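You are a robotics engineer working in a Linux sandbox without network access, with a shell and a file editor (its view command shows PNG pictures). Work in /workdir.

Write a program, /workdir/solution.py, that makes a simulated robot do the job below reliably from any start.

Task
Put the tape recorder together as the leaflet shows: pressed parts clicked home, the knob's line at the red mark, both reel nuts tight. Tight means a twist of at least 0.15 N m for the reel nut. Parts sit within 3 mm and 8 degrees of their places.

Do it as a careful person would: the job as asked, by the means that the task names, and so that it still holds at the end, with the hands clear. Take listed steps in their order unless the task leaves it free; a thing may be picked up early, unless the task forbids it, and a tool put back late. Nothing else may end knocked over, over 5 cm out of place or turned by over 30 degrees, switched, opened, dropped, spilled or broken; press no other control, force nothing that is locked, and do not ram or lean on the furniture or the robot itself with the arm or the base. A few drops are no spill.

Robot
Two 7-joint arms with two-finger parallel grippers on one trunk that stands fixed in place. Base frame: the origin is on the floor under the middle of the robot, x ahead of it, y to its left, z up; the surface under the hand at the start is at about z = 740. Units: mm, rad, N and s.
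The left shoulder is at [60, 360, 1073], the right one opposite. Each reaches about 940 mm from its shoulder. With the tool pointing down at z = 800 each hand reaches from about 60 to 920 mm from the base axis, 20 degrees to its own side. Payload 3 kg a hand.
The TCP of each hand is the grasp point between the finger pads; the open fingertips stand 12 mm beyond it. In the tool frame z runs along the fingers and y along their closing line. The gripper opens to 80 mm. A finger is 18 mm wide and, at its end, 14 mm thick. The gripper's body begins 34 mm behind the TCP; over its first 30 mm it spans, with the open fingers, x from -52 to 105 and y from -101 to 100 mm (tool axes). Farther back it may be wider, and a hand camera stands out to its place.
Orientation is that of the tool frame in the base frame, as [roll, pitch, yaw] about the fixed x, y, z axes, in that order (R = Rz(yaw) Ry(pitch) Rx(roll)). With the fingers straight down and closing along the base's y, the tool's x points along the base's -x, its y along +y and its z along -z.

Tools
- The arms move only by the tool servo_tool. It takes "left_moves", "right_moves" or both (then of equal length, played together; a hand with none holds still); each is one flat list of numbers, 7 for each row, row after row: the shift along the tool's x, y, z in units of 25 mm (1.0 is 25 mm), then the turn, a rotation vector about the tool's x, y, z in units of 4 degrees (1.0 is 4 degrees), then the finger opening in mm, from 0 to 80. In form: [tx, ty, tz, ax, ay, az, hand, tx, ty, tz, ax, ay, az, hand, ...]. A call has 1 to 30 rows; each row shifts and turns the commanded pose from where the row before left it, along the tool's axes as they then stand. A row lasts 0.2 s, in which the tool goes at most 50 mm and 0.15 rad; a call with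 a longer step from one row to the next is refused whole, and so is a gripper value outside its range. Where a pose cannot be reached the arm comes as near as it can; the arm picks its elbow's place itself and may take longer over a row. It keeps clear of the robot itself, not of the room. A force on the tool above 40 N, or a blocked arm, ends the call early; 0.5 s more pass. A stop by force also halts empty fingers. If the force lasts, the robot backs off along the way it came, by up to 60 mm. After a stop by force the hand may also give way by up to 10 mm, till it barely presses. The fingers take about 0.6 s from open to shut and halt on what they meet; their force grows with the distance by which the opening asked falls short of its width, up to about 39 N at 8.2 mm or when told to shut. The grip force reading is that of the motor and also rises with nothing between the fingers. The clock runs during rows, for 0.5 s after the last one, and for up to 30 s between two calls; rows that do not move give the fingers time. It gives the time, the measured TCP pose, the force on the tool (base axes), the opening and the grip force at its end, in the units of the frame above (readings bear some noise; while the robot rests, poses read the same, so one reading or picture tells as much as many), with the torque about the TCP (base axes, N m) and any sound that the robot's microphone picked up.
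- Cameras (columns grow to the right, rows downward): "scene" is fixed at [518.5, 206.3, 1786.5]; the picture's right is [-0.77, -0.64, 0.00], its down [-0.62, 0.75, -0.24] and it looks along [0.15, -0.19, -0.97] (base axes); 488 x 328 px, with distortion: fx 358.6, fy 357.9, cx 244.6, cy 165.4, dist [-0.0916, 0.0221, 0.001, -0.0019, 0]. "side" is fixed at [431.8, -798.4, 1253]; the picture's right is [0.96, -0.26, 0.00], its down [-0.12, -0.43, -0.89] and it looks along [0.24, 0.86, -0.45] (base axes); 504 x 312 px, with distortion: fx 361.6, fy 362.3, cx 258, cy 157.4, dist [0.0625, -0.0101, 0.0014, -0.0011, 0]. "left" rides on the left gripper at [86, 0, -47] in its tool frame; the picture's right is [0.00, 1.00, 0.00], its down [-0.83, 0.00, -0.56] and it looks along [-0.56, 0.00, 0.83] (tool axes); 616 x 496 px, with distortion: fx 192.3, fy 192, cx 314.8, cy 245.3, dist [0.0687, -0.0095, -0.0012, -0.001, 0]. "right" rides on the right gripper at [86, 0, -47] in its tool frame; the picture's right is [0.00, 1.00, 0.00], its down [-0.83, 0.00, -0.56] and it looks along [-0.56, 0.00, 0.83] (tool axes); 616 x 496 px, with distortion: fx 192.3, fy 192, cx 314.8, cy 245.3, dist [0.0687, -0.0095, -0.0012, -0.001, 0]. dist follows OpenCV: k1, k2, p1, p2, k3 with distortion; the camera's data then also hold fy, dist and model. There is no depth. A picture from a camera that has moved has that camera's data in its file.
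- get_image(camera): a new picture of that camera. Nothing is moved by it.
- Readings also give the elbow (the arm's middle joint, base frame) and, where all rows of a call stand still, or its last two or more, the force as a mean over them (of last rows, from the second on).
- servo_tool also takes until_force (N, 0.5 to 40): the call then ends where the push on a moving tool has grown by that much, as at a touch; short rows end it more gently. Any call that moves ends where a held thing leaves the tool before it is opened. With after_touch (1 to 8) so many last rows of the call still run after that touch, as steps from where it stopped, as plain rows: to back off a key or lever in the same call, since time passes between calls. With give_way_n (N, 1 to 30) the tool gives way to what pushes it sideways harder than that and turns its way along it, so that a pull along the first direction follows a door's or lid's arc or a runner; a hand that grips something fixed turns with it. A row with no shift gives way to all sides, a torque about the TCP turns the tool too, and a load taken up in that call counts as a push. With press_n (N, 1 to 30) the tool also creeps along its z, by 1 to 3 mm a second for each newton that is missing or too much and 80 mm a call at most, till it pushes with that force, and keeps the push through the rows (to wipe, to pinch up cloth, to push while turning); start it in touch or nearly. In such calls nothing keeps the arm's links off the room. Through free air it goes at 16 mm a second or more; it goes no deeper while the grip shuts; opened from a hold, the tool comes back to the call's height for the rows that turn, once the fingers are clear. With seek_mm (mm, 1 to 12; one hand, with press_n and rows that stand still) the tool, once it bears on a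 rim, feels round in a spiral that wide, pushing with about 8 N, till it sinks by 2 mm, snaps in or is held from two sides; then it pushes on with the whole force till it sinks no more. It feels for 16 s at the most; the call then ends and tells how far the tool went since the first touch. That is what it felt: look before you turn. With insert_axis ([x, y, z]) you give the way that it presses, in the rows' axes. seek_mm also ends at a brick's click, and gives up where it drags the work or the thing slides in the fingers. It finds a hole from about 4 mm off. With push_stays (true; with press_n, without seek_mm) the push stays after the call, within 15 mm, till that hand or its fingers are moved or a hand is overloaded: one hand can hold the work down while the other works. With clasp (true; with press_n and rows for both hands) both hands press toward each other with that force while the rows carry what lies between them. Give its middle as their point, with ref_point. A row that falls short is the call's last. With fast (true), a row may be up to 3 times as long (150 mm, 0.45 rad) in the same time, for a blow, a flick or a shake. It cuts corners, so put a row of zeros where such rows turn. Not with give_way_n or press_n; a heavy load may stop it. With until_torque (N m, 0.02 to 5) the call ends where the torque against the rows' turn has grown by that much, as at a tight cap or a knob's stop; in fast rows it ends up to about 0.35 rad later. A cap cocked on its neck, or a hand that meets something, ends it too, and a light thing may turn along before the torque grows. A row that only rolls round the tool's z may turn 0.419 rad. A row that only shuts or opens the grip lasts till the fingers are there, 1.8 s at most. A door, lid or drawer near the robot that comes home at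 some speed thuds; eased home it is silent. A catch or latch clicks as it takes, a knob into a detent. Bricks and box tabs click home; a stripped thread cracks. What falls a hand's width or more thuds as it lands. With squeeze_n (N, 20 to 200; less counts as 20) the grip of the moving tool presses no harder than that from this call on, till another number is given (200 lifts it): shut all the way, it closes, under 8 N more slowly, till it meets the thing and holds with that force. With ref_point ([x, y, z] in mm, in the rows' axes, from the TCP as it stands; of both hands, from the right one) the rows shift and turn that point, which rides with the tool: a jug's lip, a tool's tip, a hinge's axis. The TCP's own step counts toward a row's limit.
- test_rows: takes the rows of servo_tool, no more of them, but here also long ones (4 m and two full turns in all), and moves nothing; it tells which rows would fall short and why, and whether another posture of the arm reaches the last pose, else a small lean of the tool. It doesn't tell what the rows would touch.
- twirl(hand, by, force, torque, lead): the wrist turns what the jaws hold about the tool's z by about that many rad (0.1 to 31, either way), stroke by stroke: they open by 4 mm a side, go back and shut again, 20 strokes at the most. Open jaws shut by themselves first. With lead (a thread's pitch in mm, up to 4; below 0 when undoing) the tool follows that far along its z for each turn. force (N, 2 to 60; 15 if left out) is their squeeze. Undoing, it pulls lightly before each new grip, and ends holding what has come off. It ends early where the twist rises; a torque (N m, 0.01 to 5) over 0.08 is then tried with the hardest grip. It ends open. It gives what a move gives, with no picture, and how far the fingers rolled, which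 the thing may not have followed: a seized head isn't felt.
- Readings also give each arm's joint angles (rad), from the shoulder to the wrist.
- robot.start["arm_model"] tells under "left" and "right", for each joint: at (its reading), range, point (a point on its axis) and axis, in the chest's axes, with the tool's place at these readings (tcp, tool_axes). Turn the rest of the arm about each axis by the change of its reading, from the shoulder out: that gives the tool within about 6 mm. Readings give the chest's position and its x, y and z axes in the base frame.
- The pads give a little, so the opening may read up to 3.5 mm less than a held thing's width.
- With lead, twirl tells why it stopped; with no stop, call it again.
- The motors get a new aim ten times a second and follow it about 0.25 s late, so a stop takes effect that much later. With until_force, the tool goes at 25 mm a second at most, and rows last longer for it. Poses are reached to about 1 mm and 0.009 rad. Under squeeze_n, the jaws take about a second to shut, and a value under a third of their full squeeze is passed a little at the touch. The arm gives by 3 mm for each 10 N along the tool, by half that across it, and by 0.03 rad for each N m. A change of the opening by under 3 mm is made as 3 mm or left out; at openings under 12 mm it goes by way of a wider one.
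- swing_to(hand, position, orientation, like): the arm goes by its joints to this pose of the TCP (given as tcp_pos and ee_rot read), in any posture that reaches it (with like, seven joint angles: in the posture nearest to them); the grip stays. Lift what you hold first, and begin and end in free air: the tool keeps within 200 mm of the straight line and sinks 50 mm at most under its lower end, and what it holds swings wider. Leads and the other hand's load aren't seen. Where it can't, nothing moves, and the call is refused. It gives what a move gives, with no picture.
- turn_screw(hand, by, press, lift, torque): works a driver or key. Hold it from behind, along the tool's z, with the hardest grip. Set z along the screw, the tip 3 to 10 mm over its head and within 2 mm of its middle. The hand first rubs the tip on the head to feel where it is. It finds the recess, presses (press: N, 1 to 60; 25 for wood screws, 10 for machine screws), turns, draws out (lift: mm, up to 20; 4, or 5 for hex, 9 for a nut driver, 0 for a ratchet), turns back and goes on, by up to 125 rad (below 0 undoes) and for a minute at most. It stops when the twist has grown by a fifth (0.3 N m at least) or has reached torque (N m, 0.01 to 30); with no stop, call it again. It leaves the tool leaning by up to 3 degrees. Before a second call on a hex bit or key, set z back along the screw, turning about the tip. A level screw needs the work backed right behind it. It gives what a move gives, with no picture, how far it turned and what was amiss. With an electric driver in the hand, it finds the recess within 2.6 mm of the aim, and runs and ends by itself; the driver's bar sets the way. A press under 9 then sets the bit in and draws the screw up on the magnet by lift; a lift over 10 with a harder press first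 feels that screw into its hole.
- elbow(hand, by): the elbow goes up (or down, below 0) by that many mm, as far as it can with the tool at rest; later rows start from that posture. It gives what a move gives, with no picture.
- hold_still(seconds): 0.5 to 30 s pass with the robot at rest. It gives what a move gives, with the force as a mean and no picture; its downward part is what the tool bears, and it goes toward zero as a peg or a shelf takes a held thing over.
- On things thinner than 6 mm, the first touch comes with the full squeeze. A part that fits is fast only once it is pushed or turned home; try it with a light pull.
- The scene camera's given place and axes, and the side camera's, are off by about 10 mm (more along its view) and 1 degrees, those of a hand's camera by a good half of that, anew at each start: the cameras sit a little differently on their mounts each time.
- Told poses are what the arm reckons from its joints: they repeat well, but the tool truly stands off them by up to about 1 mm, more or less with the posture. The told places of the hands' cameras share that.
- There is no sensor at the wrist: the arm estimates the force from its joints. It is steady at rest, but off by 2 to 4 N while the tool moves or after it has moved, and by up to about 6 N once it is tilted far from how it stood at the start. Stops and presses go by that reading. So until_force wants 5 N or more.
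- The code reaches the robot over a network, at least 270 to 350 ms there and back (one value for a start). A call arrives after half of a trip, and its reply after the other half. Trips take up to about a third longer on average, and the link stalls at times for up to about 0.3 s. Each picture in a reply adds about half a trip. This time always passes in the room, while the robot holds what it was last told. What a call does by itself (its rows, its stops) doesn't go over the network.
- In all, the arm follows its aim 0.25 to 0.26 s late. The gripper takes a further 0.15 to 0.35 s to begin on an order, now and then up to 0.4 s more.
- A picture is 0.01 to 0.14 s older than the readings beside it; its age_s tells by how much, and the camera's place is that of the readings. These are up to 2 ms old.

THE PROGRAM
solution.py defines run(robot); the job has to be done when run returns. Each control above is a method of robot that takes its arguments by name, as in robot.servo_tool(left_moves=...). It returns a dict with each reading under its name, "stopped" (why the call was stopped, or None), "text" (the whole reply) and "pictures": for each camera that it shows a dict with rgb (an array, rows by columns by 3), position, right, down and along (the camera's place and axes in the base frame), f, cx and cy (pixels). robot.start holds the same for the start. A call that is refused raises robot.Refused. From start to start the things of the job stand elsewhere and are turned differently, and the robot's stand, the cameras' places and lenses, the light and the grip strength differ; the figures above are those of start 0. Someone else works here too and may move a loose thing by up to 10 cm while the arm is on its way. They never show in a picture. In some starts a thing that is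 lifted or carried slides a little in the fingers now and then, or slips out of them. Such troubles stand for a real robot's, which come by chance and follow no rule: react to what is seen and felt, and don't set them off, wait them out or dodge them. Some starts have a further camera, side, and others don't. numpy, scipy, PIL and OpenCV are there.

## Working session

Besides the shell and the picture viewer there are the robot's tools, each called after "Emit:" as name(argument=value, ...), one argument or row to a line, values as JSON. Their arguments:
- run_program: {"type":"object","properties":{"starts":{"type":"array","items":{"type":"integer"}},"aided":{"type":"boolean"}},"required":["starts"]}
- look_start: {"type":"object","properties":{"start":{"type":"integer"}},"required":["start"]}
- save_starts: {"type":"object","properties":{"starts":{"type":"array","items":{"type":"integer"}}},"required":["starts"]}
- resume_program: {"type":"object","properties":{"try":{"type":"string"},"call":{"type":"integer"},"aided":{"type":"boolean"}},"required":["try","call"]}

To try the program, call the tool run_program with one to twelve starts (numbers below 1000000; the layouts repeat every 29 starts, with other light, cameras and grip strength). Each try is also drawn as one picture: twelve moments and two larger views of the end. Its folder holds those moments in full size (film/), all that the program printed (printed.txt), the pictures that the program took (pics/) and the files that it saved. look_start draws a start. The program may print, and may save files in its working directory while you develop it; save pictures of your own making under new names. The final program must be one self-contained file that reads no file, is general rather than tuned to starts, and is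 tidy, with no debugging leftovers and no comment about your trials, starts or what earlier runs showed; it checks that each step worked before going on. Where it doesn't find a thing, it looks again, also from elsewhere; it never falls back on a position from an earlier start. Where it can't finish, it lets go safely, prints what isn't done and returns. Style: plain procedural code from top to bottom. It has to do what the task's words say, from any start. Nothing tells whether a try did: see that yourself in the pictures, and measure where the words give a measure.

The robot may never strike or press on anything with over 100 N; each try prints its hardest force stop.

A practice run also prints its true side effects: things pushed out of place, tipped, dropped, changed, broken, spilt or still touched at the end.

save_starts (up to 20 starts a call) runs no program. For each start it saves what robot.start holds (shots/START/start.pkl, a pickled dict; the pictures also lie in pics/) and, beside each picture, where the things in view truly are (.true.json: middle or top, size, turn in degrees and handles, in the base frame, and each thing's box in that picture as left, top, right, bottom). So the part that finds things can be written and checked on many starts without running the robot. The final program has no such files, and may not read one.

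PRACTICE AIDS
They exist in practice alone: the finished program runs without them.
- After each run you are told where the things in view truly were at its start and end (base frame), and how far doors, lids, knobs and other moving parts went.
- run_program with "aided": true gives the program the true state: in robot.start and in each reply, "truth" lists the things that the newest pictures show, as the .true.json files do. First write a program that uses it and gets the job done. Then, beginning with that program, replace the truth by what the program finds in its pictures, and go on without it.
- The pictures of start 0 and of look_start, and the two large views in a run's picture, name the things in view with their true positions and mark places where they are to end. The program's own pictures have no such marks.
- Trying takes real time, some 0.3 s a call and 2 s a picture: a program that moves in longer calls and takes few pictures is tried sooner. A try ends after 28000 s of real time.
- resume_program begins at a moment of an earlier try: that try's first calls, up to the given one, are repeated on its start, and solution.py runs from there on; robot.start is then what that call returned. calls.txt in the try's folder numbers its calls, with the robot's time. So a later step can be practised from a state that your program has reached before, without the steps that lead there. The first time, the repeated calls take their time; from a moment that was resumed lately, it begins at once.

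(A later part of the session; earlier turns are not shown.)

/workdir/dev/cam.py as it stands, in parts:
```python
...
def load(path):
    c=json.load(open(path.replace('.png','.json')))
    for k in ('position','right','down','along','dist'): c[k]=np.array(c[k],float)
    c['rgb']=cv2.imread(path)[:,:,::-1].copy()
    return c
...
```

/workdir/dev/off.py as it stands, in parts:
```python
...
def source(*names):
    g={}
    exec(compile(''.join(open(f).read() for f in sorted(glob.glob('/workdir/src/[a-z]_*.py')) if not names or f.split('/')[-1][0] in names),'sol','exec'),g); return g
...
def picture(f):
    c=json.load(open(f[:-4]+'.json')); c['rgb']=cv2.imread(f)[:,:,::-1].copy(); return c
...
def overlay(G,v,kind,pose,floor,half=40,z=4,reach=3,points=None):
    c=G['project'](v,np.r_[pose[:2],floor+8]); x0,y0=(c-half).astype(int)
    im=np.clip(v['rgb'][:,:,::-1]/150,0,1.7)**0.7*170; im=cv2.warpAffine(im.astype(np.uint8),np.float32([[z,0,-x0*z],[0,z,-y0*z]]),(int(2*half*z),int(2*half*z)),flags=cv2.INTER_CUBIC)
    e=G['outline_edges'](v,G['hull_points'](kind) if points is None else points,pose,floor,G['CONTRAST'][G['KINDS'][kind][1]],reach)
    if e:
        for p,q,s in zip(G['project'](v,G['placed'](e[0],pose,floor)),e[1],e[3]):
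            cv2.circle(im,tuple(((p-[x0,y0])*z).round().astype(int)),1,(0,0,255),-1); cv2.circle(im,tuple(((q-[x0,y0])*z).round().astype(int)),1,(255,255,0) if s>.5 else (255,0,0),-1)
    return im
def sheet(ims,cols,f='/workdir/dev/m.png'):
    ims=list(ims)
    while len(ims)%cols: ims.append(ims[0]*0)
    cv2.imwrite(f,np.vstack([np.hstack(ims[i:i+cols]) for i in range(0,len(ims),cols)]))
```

```bash
cd /workdir; cat src/d_move.py src/e_plan.py
```

```text
# ---------------------------------------------------------------- the arms
# A hand's attitude is a yaw (0: camera towards the robot) and a pitch about the closing line (above 0: camera lower).

SHOULDER = {hand: np.array([60.0, 360.0 * SIDE[hand], 1073.0]) for hand in HANDS}
TRAVEL_Z = 885.0


def tool_axes(yaw, pitch):
    return Rotation.from_euler('ZY', [yaw, -pitch], degrees=True).as_matrix() * [-1, 1, -1]


def middle_yaw(hand, xy):
    """The yaw at which the wrist is in the middle of its range."""
    return bearing(np.asarray(xy)[:2] - SHOULDER[hand][:2]) - 45 * SIDE[hand]


def spare_reach(hand, place, axes):
    along = axes[:, 2]
    wrist = place - 207 * along - SHOULDER[hand]
    return 712 - np.hypot(np.linalg.norm(np.cross(wrist, along)) - 88, wrist @ along)


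def tcp(hand):
    return tool_pose(hand, S['now'])[0]


def grip_width(hand):
    return S['now'][hand + '_grip_width']


def correct_aim(hand, share):
    """Rows add to the commanded pose, which can't be read: the pose reckoned for it is drawn towards the measured one."""
    aim, (place, axes) = S['aim'][hand], tool_pose(hand, S['now'])
    turn = Rotation.from_matrix(aim['axes'].T @ axes).as_rotvec()
    if np.linalg.norm(place - aim['place']) > 1.5 or np.linalg.norm(turn) > 0.015:
        share = 1.0
    aim['place'] = aim['place'] + share * (place - aim['place'])
    aim['axes'] = aim['axes'] @ Rotation.from_rotvec(share * turn).as_matrix()
    if share == 1:
        aim['yaw'] = wrap(bearing(axes[:, 1]) - 90, middle_yaw(hand, place))
        aim['pitch'] = np.degrees(np.arcsin(-axes[2, 0]))


def begin(robot):
    S.update(robot=robot, now=robot.start, aim={}, mount={}, white={}, decks={}, parts=[], held={})
    for hand in HANDS:
        place, axes = tool_pose(hand, robot.start)
        S['aim'][hand] = dict(place=place, axes=axes, grip=80.0)
        S['mount'][hand] = np.zeros(6)
        correct_aim(hand, 1)


def rows_to(hand, place, yaw=None, pitch=None, grip=None, step=45.0, count=1):
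    """Rows from the hand's aim to a new one."""
    old = S['aim'][hand]
    new = dict(place=np.array(place, float), yaw=old['yaw'] if yaw is None else yaw,
               pitch=old['pitch'] if pitch is None else pitch, grip=old['grip'] if grip is None else float(grip))
    turn = np.hypot(new['yaw'] - old['yaw'], new['pitch'] - old['pitch'])
    turn += np.degrees(Rotation.from_matrix(old['axes'].T @ tool_axes(old['yaw'], old['pitch'])).magnitude())
    count = max(count, int(np.ceil(max(np.linalg.norm(new['place'] - old['place']) / step, turn / 7.5))))
    slant = Rotation.from_matrix(tool_axes(old['yaw'], old['pitch']).T @ old['axes']).as_rotvec()
    rows, last, last_axes = [], old['place'], old['axes']
    for share in np.arange(1, count + 1) / count:
        place, yaw, pitch = (old[key] + share * (new[key] - old[key]) for key in ('place', 'yaw', 'pitch'))
        axes = tool_axes(yaw, pitch) @ Rotation.from_rotvec((1 - share) * slant).as_matrix()
        rows.append([*((place - last) @ last_axes / 25), *(Rotation.from_matrix(last_axes.T @ axes).as_rotvec(degrees=True) / 4), new['grip']])
        last, last_axes = place, axes
    S['aim'][hand] = dict(new, axes=last_axes)
    return rows


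def still_rows(hand, count=1):
    return [[0] * 6 + [S['aim'][hand]['grip']]] * count


def play(rows, **options):
    """Plays each hand's rows; tells whether all of them were gone through."""
    count = max(len(r) for r in rows.values())
    rows = {hand: r + still_rows(hand, count - len(r)) for hand, r in rows.items()}
    for first in range(0, count, 30):
        moves = {hand + '_moves': [float(v) for row in r[first:first + 30] for v in row] for hand, r in rows.items()}
        S['now'] = S['robot'].servo_tool(**moves, **options)
        trace(rows, options)
        if S['now']['stopped'] or 'out of reach' in S['now']['text']:
            for hand in rows if 'until_force' in options else HANDS:
                correct_aim(hand, 1)
            return False
    return True


def go(hand, place, yaw=None, pitch=None, grip=None, step=45.0, **options):
    return play({hand: rows_to(hand, place, yaw, pitch, grip, step)}, **options)


def travel_rows(hand, place, yaw, pitch, grip=None, height=TRAVEL_Z, step=45.0):
    """Up to the given height, across, and down to the place."""
    start, rows = S['aim'][hand]['place'], []
    if start[2] < height - 1:
        rows += rows_to(hand, at_height(start[:2], height), step=step * 0.6) + still_rows(hand)
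    rows += rows_to(hand, at_height(place[:2], max(place[2], height)), yaw, pitch, grip, step)
    if place[2] < height - 1:
        rows += still_rows(hand) + rows_to(hand, place, step=step * 0.5)
    return rows + still_rows(hand)


def travel(hand, place, yaw, pitch=0, grip=None, height=TRAVEL_Z, step=45.0):
    """Moves one hand through free air, after the other one has made room; tells whether it arrived."""
    other = HANDS[hand == 'left']
    if np.linalg.norm(S['aim'][other]['place'] - rest_place(other)) > 30:
        rest(other)
    arrived = play({hand: travel_rows(hand, place, yaw, pitch, grip, height, step)})
    correct_aim(hand, 0.3)
    return arrived


def travel_both(goals, grip=None, height=TRAVEL_Z):
    arrived = play({hand: travel_rows(hand, *goal, grip, height) for hand, goal in goals.items()})
    for hand in goals:
        correct_aim(hand, 0.3)
    return arrived


def rest_place(hand):
    return np.array([470.0, 400.0 * SIDE[hand], 990.0])


def rest(*hands):
    travel_both({hand: (rest_place(hand), 0, 0) for hand in hands}, height=TRAVEL_Z + 15)


def settle(hand, xy):
    """Takes out most of what friction in the joints leaves between the tool and its place."""
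    for _ in range(2):
        miss = xy - tcp(hand)[:2]
        if np.linalg.norm(miss) > 0.4:
            go(hand, S['aim'][hand]['place'] + at_height(0.8 * miss, 0))


def set_grip(hand, opening):
    S['aim'][hand]['grip'] = float(opening)
    play({hand: still_rows(hand)})
    return grip_width(hand)


def lower(hand, z, force=8, step=4.0):
    """Goes straight down; tells whether it got there without a touch."""
    xy = S['aim'][hand]['place'][:2]
    free = go(hand, at_height(xy, z), step=step, until_force=force)
    S['aim'][hand]['place'][:2] = xy
    return free


def press(hand, force, **options):
    """Pushes straight down with this force; tells whether something clicked."""
    play({hand: still_rows(hand, 5)}, press_n=force, **options)
    correct_aim(hand, 1)
    return 'snap' in S['now']['text']


def ease_off(hand):
    """Takes back the push that the arm's give keeps up after pressing."""
    for _ in range(4):
        push = S['now'][hand + '_force'][2]
        if push < 3.5:
            break
        go(hand, S['aim'][hand]['place'] + [0, 0, 0.45 * push], step=5)
    correct_aim(hand, 1)


def look(hand):
    return make_view(hand, S['robot'].get_image(camera=hand)['pictures'][hand], S['now'])


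# ---------------------------------------------------------------- room for the hand

GRIP_RISE = 13.7  # the TCP's height over the surface that a part is taken from
REEL_GRIP = 59.0  # the radius at which a reel is taken by its rim


def map_room(views):
    """Finds the bare table, its front edge, and points of everything on it that is neither the deck nor a part."""
    step = 5.0
    cells = grid((420, S['deck'][1] - 560), (1060, S['deck'][1] + 560), step)
    levels = TABLE_Z + np.array([0, 10, 25, 40, 55, 70, 85])
    open_air = np.zeros((len(levels), *cells.shape[:2]))
    for view in views:
        ground = (hue_mask(view, 'wood') + hue_mask(view, 'plain')) * (hue_mask(view, 'dark') < 0.8)
        for level, z in enumerate(levels):
            points = at_height(cells, z)
            open_air[level] += in_sight(view, points) * (sample(ground, project(view, points)) > 0.9)
    known = deck_gap(S['deck'], cells) < 25
    for part in S['parts']:
        known |= np.linalg.norm(cells - part['pose'][:2], axis=-1) < KINDS[part['kind']][2] / 2 + 14
    maps = survey_maps(views, cells, [TABLE_Z], {'wood', 'dark'})
    darkness = np.median(maps['dark'][:, np.abs(cells[0, :, 1] - S['deck'][1]) < 330], 1)
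    S['edge'] = cells[np.argmax((darkness[:-2] - darkness[2:])[:60]) + 1, 0, 0]
    on_table = cells[..., 0] > S['edge']
    bare = (maps['wood'] > 0.6) & (maps['dark'] < 1.0) & (open_air[0] >= 2) & ndimage.binary_opening(maps['weight'] > 0.02, iterations=3)
    solid = np.cumprod(open_air == 0, 0).astype(bool) & ~known & on_table
    solid &= ndimage.uniform_filter(solid[0].astype(float), 5) > 0.13
    skin = solid & ~ndimage.binary_erosion(solid)
    S['room'] = np.concatenate([at_height(cells[mask], z + 10) for mask, z in zip(skin, levels)])
    S['spots'] = at_height(cells, ndimage.distance_transform_edt((bare | known) & on_table) * step).reshape(-1, 3)


def deck_gap(deck, xy):
    return np.max(np.abs(to_deck(deck, xy)) - CASE, -1)


def deck_points(deck):
    uv = grid(-CASE, CASE, 5).reshape(-1, 2)
    wall = uv[np.max(np.abs(uv) - CASE, 1) > -1]
    points = [at_height(uv, DECK_Z)] + [at_height(wall, z) for z in np.arange(TABLE_Z + 12, DECK_Z, 15)]
    for places, height in ((SPINDLES, 32), (GUIDE_POSTS + (PINCH_POST,), 22), ((CAPSTAN,), 15), ((KNOB_SHAFT,), 12), (BRASS_PINS, 9)):
        points += [at_height(np.add(place, 3.5 * heading(np.arange(0, 360, 60)).T), DECK_Z + height) for place in places]
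    points = np.concatenate(points)
    return at_height(from_deck(deck, points[:, :2]), points[:, 2])


def part_points(part):
    _, _, length, width, height = KINDS[part['kind']]
    if part['kind'] in BOXES:
        front = 10 if part['kind'] == 'head block' else 0
        top = grid((-length / 2, -width / 2 - front), (length / 2, width / 2), width / 6).reshape(-1, 2)
    else:
        top = np.concatenate([r * heading(np.arange(0, 360, 230 / r)).T for r in np.arange(length / 2, 1, -6)])
    return placed(at_height(top, height), part['pose'], part['floor'])


def obstacles(near, skip=(), decks=None):
    """Points of all that stands within the hand's span of a place."""
    points = [S['room']] + [deck_points(deck) for deck in decks or [S['deck']]]
    points = np.concatenate(points + [part_points(p) for p in S['parts'] if not any(p is s for s in skip)])
    return points[np.linalg.norm(points[:, :2] - near[:2], axis=1) < 190]


def clearance(points, place, axes, opening):
    """The least distance from points to the fingers, the gripper's body, its motor and its camera."""
    x, y, z = ((points - place) @ axes).T
    y, gap = np.abs(y), opening / 2
    boxes = ((-9, 9, gap, gap + 14, 12), (-10, 10, gap, gap + 36, -13), (-21, 21, -1, 101, -34), (-52, 0, -20, 20, -42), (0, 112, -28, 28, -41))
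    return min(np.max([x0 - x, x - x1, y0 - y, y - y1, z - z1], 0).min(initial=50) for x0, x1, y0, y1, z1 in boxes)


def grip_rise(pitch):
    return GRIP_RISE + 12 * (np.cos(np.radians(pitch)) - 1) + 9 * np.sin(np.radians(abs(pitch)))


def rate_pose(hand, points, place, yaw, pitch, opening):
    """The yaw within the wrist's range, the clearance and the merit of a hand pose; None if the arm can't take it."""
    twist = wrap(yaw - middle_yaw(hand, place))
    axes = tool_axes(yaw, pitch)
    reach = spare_reach(hand, place, axes)
    if abs(twist) > 148 or reach < 0:
        return None
    room = clearance(points, place, axes, opening)
    merit = min(room, 10) + 0.1 * min(room, 30) + 0.1 * min(reach, 25) - abs(twist) / 100 - abs(pitch) / 8
    return middle_yaw(hand, place) + twist, room, merit


def holds(part, to_mount):
    """Ways to hold a part: the hand's yaw less the part's heading, the TCP in the part's frame, the width, the opening, and
    the angle by which the fingers will turn the part as they shut."""
    kind, middle = part['kind'], np.zeros(2)
    _, _, length, width, _ = KINDS[kind]
    if kind in REELS:
        return [(window + flip, REEL_GRIP * heading(window), 8.5, 15, 0) for centre in (60, 180, 300)
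                for window in (centre - 20, centre, centre + 20) for flip in (-90, 90)]
    if kind not in BOXES:
        return [(turn, middle, length - 1, length + 11, 0) for turn in range(0, 360, 10)]
    ways = [(turn, middle, length, length + 12, 0) for turn in (-90, 90)]
    if kind == 'head block':
        middle, width = np.array([0, -4.5]), 21
    skews = (0, -15, 15, -30, 30) if not to_mount else (0,) if kind == 'head cover' else ()
    return ways + [(turn, middle, width, width + 12 + 0.5 * abs(skew), skew) for turn in (0, 180) for skew in skews]


def rate_holds(hand, part, pose, floor, points, pitch=0, to_mount=False):
    """Each way to hold a part with this pose, as a hand pose with its rating, or None."""
    rated = []
    for turn, offset, width, opening, skew in holds(part, to_mount):
        place = at_height(pose[:2] + turned(offset, pose[2]), floor + grip_rise(pitch))
        rating = rate_pose(hand, points, place, pose[2] + turn + skew, pitch, opening)
        rated.append(rating and dict(hand=hand, place=place, yaw=rating[0], pitch=pitch, room=rating[1], merit=rating[2] - abs(skew) / 4,
                                     turn=turn, offset=offset, width=width, opening=opening, skew=skew))
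    return rated


def site_headings(part, site):
    """The headings that a part may end with at its site."""
    period = {'head block': 360, 'speed knob': 360, 'head cover': 180}.get(part['kind'], 120 if part['kind'] in REELS else 30)
    return S['deck'][2] + site['turn'] + np.arange(0, 360, period)


def plan_mount(part, site, hands=HANDS, decks=None):
    """The best upright hold with which one hand can take a part and put it on its site, or None."""
    deck = decks[-1] if decks else S['deck']
    xy = from_deck(deck, site['uv'])
    here, there = obstacles(part['pose'], [part], decks), obstacles(xy, [part] + site.get('over', []), [deck])
    there = there[np.linalg.norm(there[:, :2] - xy, axis=1) > KINDS[part['kind']][3] / 2]
    best = None
    for hand in hands:
        takes = rate_holds(hand, part, part['pose'], part['floor'], here, to_mount=True)
        if not any(take and take['room'] > 1.5 for take in takes):
            continue
        for angle in site_headings(part, site) + deck[2] - S['deck'][2]:
            for take, put in zip(takes, rate_holds(hand, part, np.r_[xy, angle], site['seat'], there, to_mount=True)):
                if take and put and min(take['room'], put['room']) > 1.5:
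                    merit = take['merit'] + put['merit'] - abs(take['yaw'] - put['yaw']) / 200
                    if best is None or merit > best['merit']:
                        best = dict(take, merit=merit, end=xy, end_yaw=put['yaw'], end_heading=angle)
    return best


def best_take(part, hands=HANDS, pitches=(0,), decks=None):
    points = obstacles(part['pose'], [part], decks)
    takes = [t for hand in hands for pitch in pitches for t in rate_holds(hand, part, part['pose'], part['floor'], points, pitch) if t]
    return max(takes, key=lambda t: t['merit'], default=None)


def plan_shift(part, site, decks):
    """A hold and a free spot on the table from which the part can be mounted without barring the way to another one."""
    kind, here = part['kind'], obstacles(part['pose'], [part])
    radius = KINDS[kind][2] / 2
    others = [p for p in S['parts'] if p is not part and p['floor'] == TABLE_Z]
    spots = S['spots'][S['spots'][:, 2] > radius + 9]
    gap = np.min([deck_gap(deck, spots[:, :2]) - max(radius + 12, 56) for deck in decks], 0)
    for other in others:
        gap = np.minimum(gap, np.linalg.norm(spots[:, :2] - other['pose'][:2], axis=1) - radius - KINDS[other['kind']][2] / 2 - 8)
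    spots = spots[(gap > 0) & (spots[:, 0] > S['edge'] + radius + 12), :2]
    spots = spots[np.argsort(np.linalg.norm(spots - part['pose'][:2], axis=1) + 4 * np.maximum(S['edge'] + 55 - spots[:, 0], 0))]
    spots = spots[np.sort(np.unique(spots // 10, axis=0, return_index=True)[1])]
    for pitch in (0, 15, -30, -45):
        takes = [[t for t in rate_holds(hand, part, part['pose'], part['floor'], here, pitch) if t and t['room'] > 1.5] for hand in HANDS]
        takes = sorted([max(ts, key=lambda t: t['merit']) for ts in takes if ts], key=lambda t: -t['merit'])
        for margin in (7, 4.5, 2.5):
            for xy in spots:
                if plan := plan_spot(part, site, xy, [t for t in takes if t['room'] > min(margin, takes[0]['room'] - 1)], decks, margin):
                    return plan
    return None


def plan_spot(part, site, xy, takes, decks, margin):
    points = None
    for take in takes:
        hand, pitch, options = take['hand'], take['pitch'], []
        if np.linalg.norm(xy - SHOULDER[hand][:2]) > 850:
            continue
        points = obstacles(xy, [part], decks) if points is None else points
        for angle in np.arange(0, 360, 10) - take['turn']:
            place = at_height(xy + turned(take['offset'], angle), TABLE_Z + grip_rise(pitch))
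            rating = rate_pose(hand, points, place, angle + take['turn'], pitch, take['opening'])
            if rating and rating[1] > margin:
                options.append((rating[2] - abs(rating[0] - take['yaw']) / 100, angle, rating[0]))
        for _, angle, yaw in sorted(options, reverse=True)[:3 if part['kind'] in BOXES + REELS else 1]:
            before = dict(part)
            near = [p for p in S['parts'] if p is not part and p['floor'] == TABLE_Z and np.linalg.norm(p['pose'][:2] - xy) < 110]
            rooms = [(best_take(p, decks=decks) or {}).get('room', -99) for p in near]
            part.update(pose=np.r_[xy, angle], floor=TABLE_Z)
            later = plan_mount(part, site, decks=decks)
            fine = later and later['room'] > margin and all(
                (best_take(p, decks=decks) or {}).get('room', -99) >= min(margin, room - 0.5) for p, room in zip(near, rooms))
            part.update(before)
            if fine:
                return dict(take, end_yaw=yaw, end_heading=angle, end=xy)
    return None


def carry_height(part, hold, start, end):
    """The height at which the hand and the part it holds pass over all that stands along the way."""
    points = np.concatenate([obstacles(start + share * (end - start), [part]) for share in np.linspace(0, 1, 6)])
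    way = end[:2] - start[:2]
    along = np.clip((points[:, :2] - start[:2]) @ way / (way @ way + 1e-6), 0, 1)
    aside = np.linalg.norm(points[:, :2] - start[:2] - along[:, None] * way, axis=1)
    span = np.linalg.norm(hold['offset']) + max(KINDS[part['kind']][2] / 2, hold['width'] / 2 + 36) + 10
    return max(points[aside < span, 2].max(initial=TABLE_Z + 10) + grip_rise(hold['pitch']) + 14,
               points[aside < 130, 2].max(initial=TABLE_Z) + (25 if hold['pitch'] else -20))
```

```bash
cd /workdir; cat src/f_job.py dev/trace.py dev/off.py dev/build.sh
```

```text
# ---------------------------------------------------------------- the job

SURVEY = ((620, 230, 960, 0), (690, 175, 945, 65), (750, 230, 950, 0), (750, 200, 940, -60), (720, 135, 930, -115), (690, 230, 940, -170))
SECOND_SURVEY = ((660, 160, 990, 30), (680, 320, 950, 0), (790, 300, 950, -30), (770, 180, 980, -90), (640, 260, 960, -150))
NUT_LEAD = 1.25
NUT_TORQUE = 0.22  # N m


def leaflet():
    """The steps in their order: where a part goes, its heading against u, the height of its seat and of what it slides onto."""
    def site(kind, uv, seat, entry, turn=0, click=False):
        return dict(kind=kind, uv=uv, seat=DECK_Z + seat, entry=DECK_Z + entry, turn=turn, click=click)

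    return [site('head block', BLOCK_SITE, 0, 8.5, click=True),
            site('speed knob', KNOB_SHAFT, 1.5, 12, turn=90, click=True),
            site('head cover', COVER_SITE, 0, 19, click=True),
            site('pinch roller', PINCH_POST, 0, 22),
            *(site('guide roller', post, 0, 22) for post in GUIDE_POSTS),
            *(site('roller cap', post, 14.3, 22, click=True) for post in (PINCH_POST, *GUIDE_POSTS)),
            *(site('reel platter', spindle, 0, 32) for spindle in SPINDLES),
            site('full reel', SPINDLES[0], 10, 32, turn=90),
            site('empty reel', SPINDLES[1], 10, 32, turn=90),
            *(site('reel nut', spindle, 21.5, 32) for spindle in SPINDLES)]


def deck_goal():
    """Where the deck has to stand for the arms to reach all its sites from straight above."""
    goal = np.array([max(S['edge'] + 160, 680), S['deck'][1], wrap(90, S['deck'][2], 180)])
    sites = np.array([site['uv'] for site in S['sites']])
    while goal[0] > S['edge'] + 125 and np.min([np.linalg.norm(from_deck(goal, sites) - SHOULDER[h][:2], axis=1) for h in HANDS], 0).max() > 775:
        goal[0] -= 5
    return goal


def in_lane(part, goal):
    radius = KINDS[part['kind']][2] / 2
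    swept = min(deck_gap(S['deck'] + share * (goal - S['deck']), part['pose'][:2]) for share in np.linspace(0.1, 1, 10))
    return swept < radius + 8 or part['kind'] not in REELS and deck_gap(goal, part['pose'][:2]) < 56


def give_sites():
    """Pairs like parts and like sites from left to right."""
    for kind in KINDS:
        parts = sorted((p for p in S['parts'] if p['kind'] == kind), key=lambda p: p['pose'][1])
        sites = sorted((s for s in S['sites'] if s['kind'] == kind), key=lambda s: from_deck(S['deck'], s['uv'])[1])
        for part, site in zip(parts, sites):
            part['site'], site['part'] = site, part


def look_round(stations, middle_y):
    """Both hands take pictures from mirrored stations (x, y from the middle, z, yaw)."""
    views = {hand: [] for hand in HANDS}
    for x, y, z, yaw in stations:
        goals = {}
        for hand in HANDS:
            place = np.array([x, middle_y + SIDE[hand] * y, z], float)
            while spare_reach(hand, place, tool_axes(0, 0)) < 5:
                place[0] -= 5
            goals[hand] = (place, SIDE[hand] * yaw, 0)
        if not travel_both(goals, 80):
            raise RuntimeError('the arms were stopped while looking round')
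        for hand in HANDS:
            views[hand].append(look(hand))
    return views


def find_deck():
    """Finds the deck, and from it the true seat and the colour cast of each hand's camera."""
    start = S['robot'].start
    rough = search_deck([make_view(c, p, start) for c, p in start['pictures'].items() if c != 'side'])
    if rough is None:
        rough = search_deck(sum(look_round([(700, 200, 1100, 0), (700, 200, 1100, -60)], 0).values(), []))
    if rough is None:
        raise RuntimeError('the deck is not in sight')
    for stations in (SURVEY, SECOND_SURVEY):
        views = look_round(stations, rough[1])
        guesses = {hand: search_deck(views[hand]) for hand in HANDS}
        if any(guess is None for guess in guesses.values()):
            continue
        fits = {hand: calibrate(hand, [(views[hand], guesses[hand])], (18, 8, 3, 2)) for hand in HANDS}
        left, right = (fits[hand][0][0] for hand in HANDS)
        if max(error for _, error in fits.values()) < 0.5 and np.linalg.norm(left[:2] - right[:2]) < 6:
            S['deck'] = face_deck(views['left'] + views['right'], left)
            S['survey'] = {hand: (views[hand], fits[hand][0][0]) for hand in HANDS}
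            for hand in HANDS:
                balance_white(hand, *S['survey'][hand])
            return views['left'] + views['right']
    raise RuntimeError('the deck could not be measured')


def find_parts(views):
    for attempt in range(2):
        S['parts'], y = [], S['deck'][1]
        for kind, (number, *_) in KINDS.items():
            found = find_kind(kind, views, (480, y - 440), (1000, y + 440), S['parts'], number=number)
            S['parts'] += [dict(kind=kind, pose=pose, floor=TABLE_Z) for score, pose in found if score > 0.3]
            note('found', kind, [(round(s, 2), p.round(1)) for s, p in found])
        if len(S['parts']) == len(S['sites']):
            return views
        if attempt == 0:
            views = views + sum(look_round(SECOND_SURVEY, y).values(), [])
    raise RuntimeError('not all parts were found')


def confirm(part, views):
    """Refines a part's pose if the views show it about where it is thought to be."""
    kind, pose, floor = part['kind'], part['pose'], part['floor']
    others = [p for p in S['parts'] if p is not part and p['floor'] == floor]
    for score, seen in find_kind(kind, views, pose[:2] - 7, pose[:2] + 7, others, floor):
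        period = 120 if kind in REELS else 180 if kind == 'head cover' else 360
        seen[2] = wrap(seen[2], pose[2], period) if kind in KEYED else pose[2]
        note('confirm', kind, round(score, 2), (seen - pose).round(1), truth_error(part, seen))
        if score > 0.3:
            part['pose'] = seen
            return True
    note('not confirmed', kind)
    return False


def look_over(hand, xy, yaw, z=900):
    """A picture with the camera about over a place, as far as the arm reaches."""
    yaw = middle_yaw(hand, xy) + np.clip(wrap(yaw - middle_yaw(hand, xy)), -140, 140)
    place = at_height(xy + 50 * heading(yaw), z)
    while spare_reach(hand, place, tool_axes(yaw, 0)) < 3:
        place[:2] += 0.01 * (SHOULDER[hand][:2] - place[:2])
    travel(hand, place, yaw, 0, 80)
    return look(hand)


def find_again(part):
    """Looks for a part that is no longer where it was: round that place first, then all over the table."""
    xy, kind = part['pose'][:2], part['kind']
    hand = min(HANDS, key=lambda h: np.linalg.norm(xy - SHOULDER[h][:2]))
    others = [p for p in S['parts'] if p is not part and p['floor'] == TABLE_Z]
    views = [look_over(hand, xy, middle_yaw(hand, xy) + turn, 920) for turn in (60, -60)]
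    for span in (150, 600):
        if span > 150:
            views += sum(look_round(SECOND_SURVEY, S['deck'][1]).values(), [])
        low, high = np.maximum(xy - span, (S['edge'] - 10, -650)), np.minimum(xy + span, (1020, 650))
        for score, pose in find_kind(kind, views, low, high, others):
            note('again', kind, round(score, 2), pose.round(1), truth_error(part, pose))
            if score > 0.45:
                part.update(pose=pose, floor=TABLE_Z)
                return
    raise RuntimeError(f'the {kind} is lost')


def is_held(hold):
    return abs(grip_width(hold['hand']) - hold['width']) < 3.2


def back_out(hand, opening, by=30):
    set_grip(hand, opening)
    go(hand, S['aim'][hand]['place'] + [0, 0, by], step=12)
    correct_aim(hand, 0.3)


def pick_up(part, hold):
    """Takes a part as planned, after a last look; tells whether it is in the hand."""
    hand, planned = hold['hand'], part['pose'].copy()
    travel(hand, hold['place'] + [0, 0, 28], hold['yaw'], hold['pitch'], hold['opening'])
    if not confirm(part, [look(hand)]):
        find_again(part)
        return False
    turn = part['pose'][2] - planned[2]
    if part['kind'] == 'speed knob':
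        hold['turn'], hold['end_yaw'], turn = hold['turn'] - turn, hold['end_yaw'] - turn, 0
    if np.linalg.norm(part['pose'][:2] - planned[:2]) > 5 or abs(turn) > 6 or abs(hold['end_yaw'] - middle_yaw(hand, hold['end'])) > 160:
        return False
    place = at_height(part['pose'][:2] + turned(hold['offset'], part['pose'][2]), hold['place'][2])
    go(hand, place + [0, 0, 26], hold['yaw'] + turn)
    if lower(hand, place[2] + 1.5, 10):
        settle(hand, place[:2])
        lower(hand, place[2] + S['aim'][hand]['place'][2] - tcp(hand)[2], 10)
    if tcp(hand)[2] < place[2] + 2.5:
        set_grip(hand, 0)
        if is_held(hold):
            hold['rise'] = tcp(hand)[2] - part['floor']
            note('took', part['kind'], 'miss', (tcp(hand) - place).round(1), 'w', grip_width(hand))
            snapshot(hand)
            return True
    note('pick failed', part['kind'], tcp(hand), grip_width(hand))
    back_out(hand, hold['opening'])
    return False


def carry(part, hold, xy, bottom):
    """Brings the held part over a place; if it slips away, notes where and tells so."""
    hand = hold['hand']
    place = at_height(xy + turned(hold['offset'], hold['end_yaw'] - hold['turn']), bottom + hold['rise'])
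    height = max(carry_height(part, hold, tcp(hand), place), place[2])
    travel(hand, place, hold['end_yaw'], hold['pitch'], height=height, step=36)
    if not S['now']['stopped'] and is_held(hold):
        return True
    note('LOST', part['kind'], tcp(hand), grip_width(hand), S['now']['stopped'])
    if is_held(hold):
        raise RuntimeError(f"the arm was stopped with the {part['kind']} in the hand")
    part['pose'] = np.r_[tcp(hand)[:2] - turned(hold['offset'], S['aim'][hand]['yaw'] - hold['turn']), 0]
    find_again(part)
    return False


def shift(part, decks):
    """Moves a part to a free spot from which it can be mounted; tells whether it got there."""
    hold = plan_shift(part, part['site'], decks)
    if hold is None:
        raise RuntimeError(f"there is no room to take or to put down the {part['kind']}")
    note('shift', part['kind'], hold['hand'], part['pose'].round(), hold['end'], 'yaw', round(hold['yaw']), hold['pitch'], round(hold['room']))
    return pick_up(part, hold) and put_down(part, hold)


def put_down(part, hold):
    hand = hold['hand']
    if not carry(part, hold, hold['end'], TABLE_Z + 8):
        return False
    lower(hand, TABLE_Z + hold['rise'] - 0.3, 6, 2)
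    part.update(pose=np.r_[hold['end'], hold['end_yaw'] - hold['turn']], floor=TABLE_Z)
    back_out(hand, hold['opening'])
    if not confirm(part, [look(hand)]):
        find_again(part)
    return True


def clear_lane(goal):
    for _ in range(30):
        lane = [part for part in S['parts'] if in_lane(part, goal)]
        if lane:
            shift(max(lane, key=lambda part: KINDS[part['kind']][2]), [S['deck'], goal])
            continue
        views = sum(look_round([(640, 170, 930, 0)], S['deck'][1]).values(), [])
        missing = [p for p in S['parts'] if p['pose'][0] < S['deck'][0] - 110 and not confirm(p, views)]
        for part in missing:
            find_again(part)
        if not any(in_lane(part, goal) for part in S['parts']):
            return
    raise RuntimeError('the table in front of the deck could not be cleared')


def pull_deck(goal):
    """Both hands take the deck by its two nearer posts, ease its weight and draw it nearer, stroke by stroke."""
    faces_robot = heading(S['deck'][2] + 90)[0] > 0
    posts = np.array(GUIDE_POSTS if faces_robot else SPINDLES[::-1], float)
    for _ in range(6):
        deck = S['deck']
        if abs(deck[0] - goal[0]) < 6:
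            return
        end = deck + (goal - deck) / np.ceil(abs(goal[0] - deck[0]) / 105)
        goals = {}
        for hand, xy in zip(HANDS, from_deck(deck, posts)):
            yaw, place = -60 * SIDE[hand], at_height(xy, DECK_Z + 17)
            pitch = next((p for p in (0, 10, 18, 26, 34) if spare_reach(hand, place, tool_axes(yaw, p)) > 0), None)
            if pitch is None:
                raise RuntimeError('the deck is out of reach')
            goals[hand] = (place + [0, 0, 34], yaw, pitch)
        travel_both(goals, 26)
        down = play({hand: rows_to(hand, goals[hand][0] - [0, 0, 34], step=5) for hand in HANDS}, until_force=10)
        if down:
            play({hand: rows_to(hand, S['aim'][hand]['place'], grip=0) + still_rows(hand, 7) for hand in HANDS})
        if down and all(3 < grip_width(hand) < 10 for hand in HANDS):
            count = int(abs(end[0] - deck[0]) / 4) + 2
            play({hand: rows_to(hand, S['aim'][hand]['place'] + [0, 0, 4], count=2)
                  + rows_to(hand, S['aim'][hand]['place'] + at_height(from_deck(end, uv) - from_deck(deck, uv), 0), count=count)
                  + rows_to(hand, S['aim'][hand]['place'] - [0, 0, 4], count=2) for hand, uv in zip(HANDS, posts)})
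            moved = [tcp(hand)[:2] - goals[hand][0][:2] for hand in HANDS]
            deck = deck + (end - deck) * np.mean(moved, 0)[0] / (end[0] - deck[0])
        play({hand: rows_to(hand, S['aim'][hand]['place'], grip=26) + still_rows(hand, 5) for hand in HANDS})
        play({hand: rows_to(hand, at_height(S['aim'][hand]['place'][:2], 930), step=20) + still_rows(hand) for hand in HANDS})
        for hand in HANDS:
            correct_aim(hand, 0.3)
        S['deck'] = fit_deck([look(hand) for hand in HANDS], deck, (24, 12, 5, 2))
        note('pulled', deck.round(1), S['deck'])
        if S['deck'] is None:
            raise RuntimeError('the deck could not be measured after moving it')
    raise RuntimeError('the deck could not be drawn near enough')


def measure_deck():
    """Each hand measures the deck from where it will work, since the two arms reckon places a little differently."""
    for hand in HANDS:
        xy = S['deck'][:2] + [-30, 30 * SIDE[hand]]
        views = [look_over(hand, xy, middle_yaw(hand, xy) + turn, 915) for turn in (135, 45, -45, -135)]
        poses, error = calibrate(hand, [(views, S['deck']), S['survey'][hand]], (6, 3, 2))
        note('deck', hand, poses[0].round(2), round(error, 2), S['mount'][hand].round(2))
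        if error > 0.5:
            raise RuntimeError('the deck could not be measured')
        S['decks'][hand] = poses[0]
    S['deck'] = (S['decks']['left'] + S['decks']['right']) / 2


def bottom_of(hold):
    return tcp(hold['hand'])[2] - hold['rise']


def aim_at_site(part, site, hold):
    """Looks at the deck and at a held reel, and brings the part right over its site."""
    hand, kind = hold['hand'], part['kind']
    view = look(hand)
    if kind in REELS:
        angle = S['aim'][hand]['yaw'] - hold['turn']
        held = dict(kind=kind, pose=np.r_[tcp(hand)[:2] - turned(hold['offset'], angle), angle], floor=bottom_of(hold))
        if confirm(held, [view]):
            hold['turn'] = S['aim'][hand]['yaw'] - held['pose'][2]
            hold['offset'] = turned(tcp(hand)[:2] - held['pose'][:2], -held['pose'][2])
    else:
        seen = fit_deck([view], S['decks'][hand], (5, 2))
        note('deck check', None if seen is None else (from_deck(seen, site['uv']) - from_deck(S['decks'][hand], site['uv'])).round(2))
    deck = S['decks'][hand]
    angle = hold['end_heading'] + deck[2] - S['deck'][2]
    place = at_height(from_deck(deck, site['uv']) + turned(hold['offset'], angle), site['entry'] + 3 + hold['rise'])
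    go(hand, at_height(place[:2], S['aim'][hand]['place'][2]), wrap(angle + hold['turn'], S['aim'][hand]['yaw']))
    go(hand, place, step=4)
    settle(hand, place[:2])
    note('aimed', kind, (tcp(hand) - place).round(1))


def slide_on(site, hold):
    """Lowers the part onto its site, feels for the hole if it bears on a rim, and presses it home if it clicks."""
    hand, seat = hold['hand'], site['seat']
    lower(hand, seat - 2 + hold['rise'], 6, 1.5)
    note('touch', site['kind'], round(bottom_of(hold) - seat, 1), S['now'][hand + '_force'])
    clicked = 'snap' in S['now']['text']
    if site['kind'] == 'reel nut':
        return bottom_of(hold) < site['entry'] - 1.5
    if bottom_of(hold) > seat + 3.5:
        clicked = press(hand, 8)
    if bottom_of(hold) > seat + 3.5:
        clicked = press(hand, 9, seek_mm=4)
    for force in (13, 18, 24, 30) if site['click'] else ():
        if not clicked and bottom_of(hold) < seat + 3.5:
            clicked = press(hand, force)
    note('pressed', site['kind'], round(bottom_of(hold) - seat, 1), clicked)
    return clicked if site['click'] else bottom_of(hold) < seat + 2


def tighten(site, hold):
    hand = hold['hand']
    for _ in range(4):
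        S['now'] = S['robot'].twirl(hand=hand, by=25, force=15, torque=NUT_TORQUE, lead=NUT_LEAD)
        trace({hand: []}, {})
        correct_aim(hand, 1)
        S['aim'][hand]['grip'] = grip_width(hand)
        note('twirl', round(bottom_of(hold) - site['seat'], 1))
        if S['now']['stopped'] or bottom_of(hold) < site['seat'] + 1:
            return True
    return False


def mount(site):
    """One try at a step of the leaflet; tells whether the part is now on its site."""
    part = site['part']
    site['over'] = [p for p in S['parts'] if p['floor'] > TABLE_Z and p['kind'] == 'head block' and site['kind'] == 'head cover']
    hold = plan_mount(part, site)
    if hold is None:
        shift(part, [S['deck']])
        return False
    hand = hold['hand']
    note('mount', part['kind'], hand, part['pose'].round(), 'yaw', round(hold['yaw']), round(hold['end_yaw']), round(hold['room']))
    if not (pick_up(part, hold) and carry(part, hold, hold['end'], site['entry'] + 14)):
        return False
    aim_at_site(part, site, hold)
    if not (slide_on(site, hold) and (site['kind'] != 'reel nut' or tighten(site, hold))):
        raise RuntimeError('did not go on')
    ease_off(hand)
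    part.update(pose=np.r_[hold['end'], hold['end_heading']], floor=site['seat'])
    back_out(hand, hold['opening'], 36)
    confirm(dict(part), [look(hand)])
    return True


def run(robot):
    begin(robot)
    S['sites'] = leaflet()
    map_room(find_parts(find_deck()))
    give_sites()
    goal = deck_goal()
    clear_lane(goal)
    pull_deck(goal)
    measure_deck()
    for site in S['sites']:
        keep()
        if not any(mount(site) for _ in range(8)):
            raise RuntimeError(f"the {site['kind']} could not be mounted")
    rest(*HANDS)


# ---- development only
import pickle
LOG = open('log.txt', 'w'); np.set_printoptions(precision=2, suppress=True, linewidth=200)
def note(*a):
    print('%.0f' % S['now']['time'], *a, file=LOG, flush=True)
def trace(rows, options):
    r = S['now']; S['calls'] = S.get('calls', 0) + 1
    extra = [l for l in r['text'].split('\n') if not l.startswith(('time', 'left_', 'right_', 'chest', 'left joints', 'right joints', 'stops so', 'truth'))]
    print('   .', r['time'], options or '', *['%s p%s F%s w%s' % (h[0], r[h + '_tcp_pos'], r[h + '_force'], r[h + '_grip_width']) for h in rows], *extra, file=LOG, flush=True)
def look(hand):
    r = S['robot'].get_image(camera=hand); S['truth'] = r.get('truth'); S['npic'] = S.get('npic', 0) + 1
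    v = make_view(hand, r['pictures'][hand], S['now'])
    with open('views.pkl', 'ab') as f:
        pickle.dump(dict(t=S['now']['time'], camera=hand, now={k: x for k, x in S['now'].items() if k.startswith(hand)}, truth=S['truth'], mount=dict(S['mount']), white=dict(S['white']), deck=S.get('deck'), decks=dict(S['decks'])), f)
    return v
def snapshot(hand):
    look(hand)
def truth_error(part, pose):
    ts = [t for t in S.get('truth') or [] if t['name'] == part['kind']]
    if not ts: return ''
    t = min(ts, key=lambda t: np.hypot(*(pose[:2] - t['centre'][:2]))); k = part['kind']
    c = np.array(t['centre'][:2]) + (4.5 * heading(t['yaw'] + 90) if k == 'head block' else 0)
    a = wrap(pose[2] - t['yaw'] - (90 if k in ('speed knob', *REELS) else 0), 0, 120 if k in REELS else 180 if k == 'head cover' else 360) if k in KEYED else 0
    return 'TRUTH err %s %.1f tilt %s z %s' % ((pose[:2] - c).round(1), a, t['tilt'], t['centre'][2])
def keep():
    S['kept'] = S.get('kept', 0) + 1
    pickle.dump({k: v for k, v in S.items() if k not in ('robot', 'now', 'survey', 'truth')}, open('state%d.pkl' % S['kept'], 'wb')); note('keep', S['kept'])
_run = run
def run(robot):
    try:
        _run(robot)
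    except Exception:
        import traceback; traceback.print_exc(file=LOG); LOG.flush(); print(traceback.format_exc()[-300:])
import sys,glob,json,pickle,time,re
sys.path.insert(0,'/workdir/dev')
def source(*names):
    g={}
    exec(compile(''.join(open(f).read() for f in sorted(glob.glob('/workdir/src/[a-z]_*.py')) if not names or f.split('/')[-1][0] in names),'sol','exec'),g); return g
import numpy as np, cv2
from scipy.spatial.transform import Rotation
np.set_printoptions(precision=2,suppress=True,linewidth=200)
def picture(f):
    c=json.load(open(f[:-4]+'.json')); c['rgb']=cv2.imread(f)[:,:,::-1].copy(); return c
def truth(n):
    th={}
    for f in glob.glob(f'/workdir/shots/{n%29}/pics/*.true.json'):
        for t in json.load(open(f))['things']: th[(t['name'],tuple(t['centre']))]=t
    return list(th.values())
def survey_set(G,d):
    S=G['S']; log=pickle.load(open(d+'/log.pkl','rb')); S['mount']={h:np.zeros(6) for h in G['HANDS']}; S['shift']={}
    V={}; st=pickle.load(open(f"/workdir/shots/{d.split('start')[-1]}/start.pkl",'rb'))
    for h in G['HANDS']:
        V[h]=[G['make_view'](h,picture(f),r) for f,r in zip(sorted(glob.glob(d+f'/pics/*_{h}.png')),[st]+[e['r1'] for e in log])]
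    return V,truth(int(d.split('start')[-1]))
def calibrated(G,d):
    V,T=survey_set(G,d); mount,ds=pickle.load(open('/workdir/dev/cal017.pkl','rb'))[d]; G['S']['mount']=mount
    G['S']['cast']={h:np.zeros(3) for h in V}
    return V,T,ds
def calibrated(G,d):
    V,T=survey_set(G,d); mount,ds=pickle.load(open('/workdir/dev/cal017.pkl','rb'))[d]; S=G['S']; S['mount']=mount; S['white']={}
    for h in V: G['balance_white'](h,V[h],ds[h])
    S['deck']=G['face_deck'](V['left']+V['right'],(ds['left']+ds['right'])/2)
    return V,T,ds
def overlay(G,v,kind,pose,floor,half=40,z=4,reach=3,points=None):
    c=G['project'](v,np.r_[pose[:2],floor+8]); x0,y0=(c-half).astype(int)
    im=np.clip(v['rgb'][:,:,::-1]/150,0,1.7)**0.7*170; im=cv2.warpAffine(im.astype(np.uint8),np.float32([[z,0,-x0*z],[0,z,-y0*z]]),(int(2*half*z),int(2*half*z)),flags=cv2.INTER_CUBIC)
    e=G['outline_edges'](v,G['hull_points'](kind) if points is None else points,pose,floor,G['CONTRAST'][G['KINDS'][kind][1]],reach)
    if e:
        for p,q,s in zip(G['project'](v,G['placed'](e[0],pose,floor)),e[1],e[3]):
            cv2.circle(im,tuple(((p-[x0,y0])*z).round().astype(int)),1,(0,0,255),-1); cv2.circle(im,tuple(((q-[x0,y0])*z).round().astype(int)),1,(255,255,0) if s>.5 else (255,0,0),-1)
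    return im
def sheet(ims,cols,f='/workdir/dev/m.png'):
    ims=list(ims)
    while len(ims)%cols: ims.append(ims[0]*0)
    cv2.imwrite(f,np.vstack([np.hstack(ims[i:i+cols]) for i in range(0,len(ims),cols)]))
#!/bin/sh
cd /workdir; cat src/[a-z]_*.py dev/trace.py "$@" > solution.py; python -m py_compile solution.py && wc -l solution.py
```

```bash
cd /workdir; ls runs/018_start1 runs/018_start1/pics | head -70; grep -v '^   \.' runs/018_start3/log.txt | head -60
```

```text
runs/018_start1:
calls.txt
film
film.png
log.txt
pics
printed.txt
solution.py
views.pkl

runs/018_start1/pics:
000_left.json
000_left.png
000_right.json
000_right.png
000_scene.json
000_scene.png
000_side.json
000_side.png
002_left.json
002_left.png
003_right.json
003_right.png
006_left.json
006_left.png
007_right.json
007_right.png
009_left.json
009_left.png
010_right.json
010_right.png
013_left.json
013_left.png
014_right.json
014_right.png
016_left.json
016_left.png
017_right.json
017_right.png
020_left.json
020_left.png
021_right.json
021_right.png
026_right.json
026_right.png
034_right.json
034_right.png
040_right.json
040_right.png
045_left.json
045_left.png
048_left.json
048_left.png
052_right.json
052_right.png
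055_right.json
055_right.png
059_left.json
059_left.png
062_left.json
062_left.png
070_left.json
070_left.png
076_left.json
076_left.png
080_right.json
080_right.png
085_right.json
085_right.png
091_right.json
21 found full reel [(0.84, array([ 853.3, -268.3,  -53.2]))]
21 found empty reel [(0.85, array([780.5, 248.5,   5.7]))]
21 found reel platter [(0.98, array([ 710.3, -108.7,   -0. ])), (0.93, array([931.4, 247.8,  -0. ]))]
21 found head cover [(0.84, array([645.5,  14. , 167. ]))]
21 found head block [(0.77, array([615.4, 292.8, 146. ]))]
21 found pinch roller [(0.67, array([602. , 170.5,  -0. ]))]
21 found speed knob [(0.87, array([718.1, -29.3, 344.2]))]
21 found reel nut [(0.92, array([674.9, 303. ,   0. ])), (0.83, array([ 708.8, -278.8,    0. ]))]
21 found guide roller [(0.66, array([661.1, 162.5,   0. ])), (0.61, array([724.2, 142.5,  -0. ]))]
21 found roller cap [(0.89, array([ 729.8, -225.5,    0. ])), (0.79, array([658.6, -51.2,   0. ])), (0.66, array([727.1,  27.1,  -0. ]))]
21 shift head cover left [645.  14. 167.] [645.   218.46] yaw -13 0 15
55 confirm head cover 0.85 [-0.4 -0.6 -0.1] TRUTH err [0.  0.4] -0.1 tilt 0 z 752.0
64 took head cover miss [ 0.8 -0.2  0.1] w 28.8
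73 confirm head cover 0.86 [0.  1.1 0. ] TRUTH err [ 0.  -0.4] 0.0 tilt 0 z 752.0
73 shift reel platter right [ 710. -109.   -0.] [ 695.   -191.54] yaw 0 15 12
83 confirm reel platter 0.87 [-0.   0.4  0. ] TRUTH err [0.3 0.7] 0.0 tilt 0 z 745.0
92 took reel platter miss [ 0.2 -0.2 -0.4] w 52.1
103 confirm reel platter 0.84 [ 0.3 -0.2  0. ] TRUTH err [-0.7  0.3] 0.0 tilt 0 z 745.0
103 shift pinch roller right [602. 171.  -0.] [585.   218.46] yaw 30 0 24
110 confirm pinch roller 0.6 [-1.   0.6  0. ] TRUTH err [0.  1.1] 0.0 tilt 0 z 747.0
118 took pinch roller miss [ 0.2 -0.3  0. ] w 27.1
127 confirm pinch roller 0.61 [-0.1  0.4  0. ] TRUTH err [-0.1 -0.1] 0.0 tilt 0 z 747.0
127 shift speed knob right [718. -29. 344.] [ 760.   -191.54] yaw 4 15 3
133 confirm speed knob 0.82 [-0.5  0.8 -1.2] TRUTH err [-0.4  0.4] 4.0 tilt 0 z 748.0
139 took speed knob miss [ 0.3  0.5 -0.6] w 20.9
150 confirm speed knob 0.68 [-0.  -0.  -0.9] TRUTH err [-0.   0.4] 3.1 tilt 0 z 748.0
150 shift guide roller left [661. 163.   0.] [675.   253.46] yaw -70 0 17
160 not confirmed guide roller
169 again guide roller 0.85 [660.8 162.5   0. ] TRUTH err [-0.2  0.5] 0.0 tilt 0 z 747.0
169 shift guide roller left [661. 163.   0.] [675.   253.46] yaw -70 0 18
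174 not confirmed guide roller
183 again guide roller 0.83 [660.8 162.5   0. ] TRUTH err [-0.2  0.5] 0.0 tilt 0 z 747.0
183 shift guide roller left [661. 162.   0.] [675.   253.46] yaw -70 0 17
188 not confirmed guide roller
197 again guide roller 0.9 [660.8 162.4   0. ] TRUTH err [-0.2  0.4] 0.0 tilt 0 z 747.0
197 shift guide roller left [661. 162.   0.] [675.   253.46] yaw -70 0 17
202 not confirmed guide roller
211 again guide roller 0.83 [660.8 162.6  -0. ] TRUTH err [-0.2  0.6] 0.0 tilt 0 z 747.0
211 shift guide roller left [661. 163.  -0.] [675.   253.46] yaw -70 0 18
216 not confirmed guide roller
225 again guide roller 0.84 [660.7 162.6   0. ] TRUTH err [-0.3  0.6] 0.0 tilt 0 z 747.0
225 shift guide roller left [661. 163.   0.] [675.   253.46] yaw -70 0 18
230 not confirmed guide roller
239 again guide roller 0.82 [661.  162.4   0. ] TRUTH err [-0.   0.4] 0.0 tilt 0 z 747.0
239 shift guide roller left [661. 162.   0.] [675.   253.46] yaw -70 0 17
244 not confirmed guide roller
254 again guide roller 0.83 [660.8 162.5   0. ] TRUTH err [-0.2  0.5] 0.0 tilt 0 z 747.0
254 shift guide roller left [661. 162.   0.] [675.   253.46] yaw -70 0 17
258 not confirmed guide roller
268 again guide roller 0.88 [660.7 162.5   0. ] TRUTH err [-0.3  0.5] 0.0 tilt 0 z 747.0
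268 shift guide roller left [661. 163.   0.] [675.   253.46] yaw -70 0 18
272 not confirmed guide roller
282 again guide roller 0.87 [660.6 162.6   0. ] TRUTH err [-0.4  0.6] 0.0 tilt 0 z 747.0
282 shift guide roller left [661. 163.   0.] [675.   253.46] yaw -70 0 18
286 not confirmed guide roller
296 again guide roller 0.85 [660.7 162.6   0. ] TRUTH err [-0.3  0.6] 0.0 tilt 0 z 747.0
296 shift guide roller left [661. 163.   0.] [675.   253.46] yaw -70 0 18
300 not confirmed guide roller
310 again guide roller 0.83 [660.8 162.6   0. ] TRUTH err [-0.2  0.6] 0.0 tilt 0 z 747.0
310 shift guide roller left [661. 163.   0.] [675.   253.46] yaw -70 0 18
```

```bash
cd /workdir; cat >> dev/off.py <<'EOF'
def run_views(G,d):
    """views of a dev run, in order; each carries 'rec'"""
    recs=[]
    with open(d+'/views.pkl','rb') as f:
        while True:
            try: recs.append(pickle.load(f))
            except EOFError: break
    files=sorted([f for f in glob.glob(d+'/pics/*.png') if re.search(r'/(\d+)_(left|right)\.png$',f)],key=lambda f:int(f.split('/')[-1].split('_')[0]))
    files=files[len(files)-len(recs):]
    for r,f in zip(recs,files):
        assert r['camera'] in f.split('/')[-1],(f,r['camera']); r['file']=f
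    return recs
def load_view(G,r):
    S=G['S']; S['mount']=dict(r['mount']); S['white']=dict(r['white']); S['deck']=r['deck']; S['decks']=r['decks']
    return G['make_view'](r['camera'],picture(r['file']),r['now'])
def true_pose(G,t):
    k=t['name']; c=np.array(t['centre'][:2],float)+(4.5*G['heading'](t['yaw']+90) if k=='head block' else 0)
    return np.r_[c,t['yaw']+(90 if k in ('speed knob',*G['REELS']) else 0)]
EOF
cat > dev/v4.py <<'EOF'
from off import *
G=source(); ims=[]
for d,ts,kind in (('runs/018_start1',(89,98,127,154),'reel platter'),('runs/018_start1',(186,201),'speed knob'),('runs/018_start1',(217,232),'guide roller'),('runs/018_start3',(160,),'guide roller')):
    R=run_views(G,'/workdir/'+d)
    for t in ts:
        r=min(R,key=lambda r:abs(r['t']-t)); v=load_view(G,r)
        T=min([x for x in r['truth'] if x['name']==kind],key=lambda x:np.hypot(*(v['tcp'][:2]-x['centre'][:2])))
        p=true_pose(G,T); print(d,t,r['file'][-13:],v['tcp'],p,v['opening'])
        ims.append(overlay(G,v,kind,p,740,half=80,z=2.5))
sheet(ims,3)
EOF
cd dev; python v4.py
```

```text
runs/018_start1 89 /045_left.png [688.  -27.4 781.8] [687. -28.  81.] 65.0
runs/018_start1 98 /048_left.png [684.1 -22.9 781.9] [687. -28.  81.] 65.0
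runs/018_start1 127 /059_left.png [687.2 -27.5 780.8] [687. -28.  81.] 65.0
runs/018_start1 154 /076_left.png [685.2 297.6 783.5] [690. 289.  49.] 64.8
runs/018_start1 186 094_right.png [ 697.8 -167.2  781.7] [ 698. -167.  183.] 32.6
runs/018_start1 201 105_right.png [ 655.1 -222.6  784. ] [ 655. -222.  229.] 32.9
runs/018_start1 217 /113_left.png [564.7 141.  782.3] [ 625.  154. -173.] 28.8
runs/018_start1 232 /120_left.png [625.  153.8 782. ] [ 625.  154. -173.] 29.3
runs/018_start3 160 /094_left.png [660.1 162.9 780.6] [661. 162.  30.] 28.8
```

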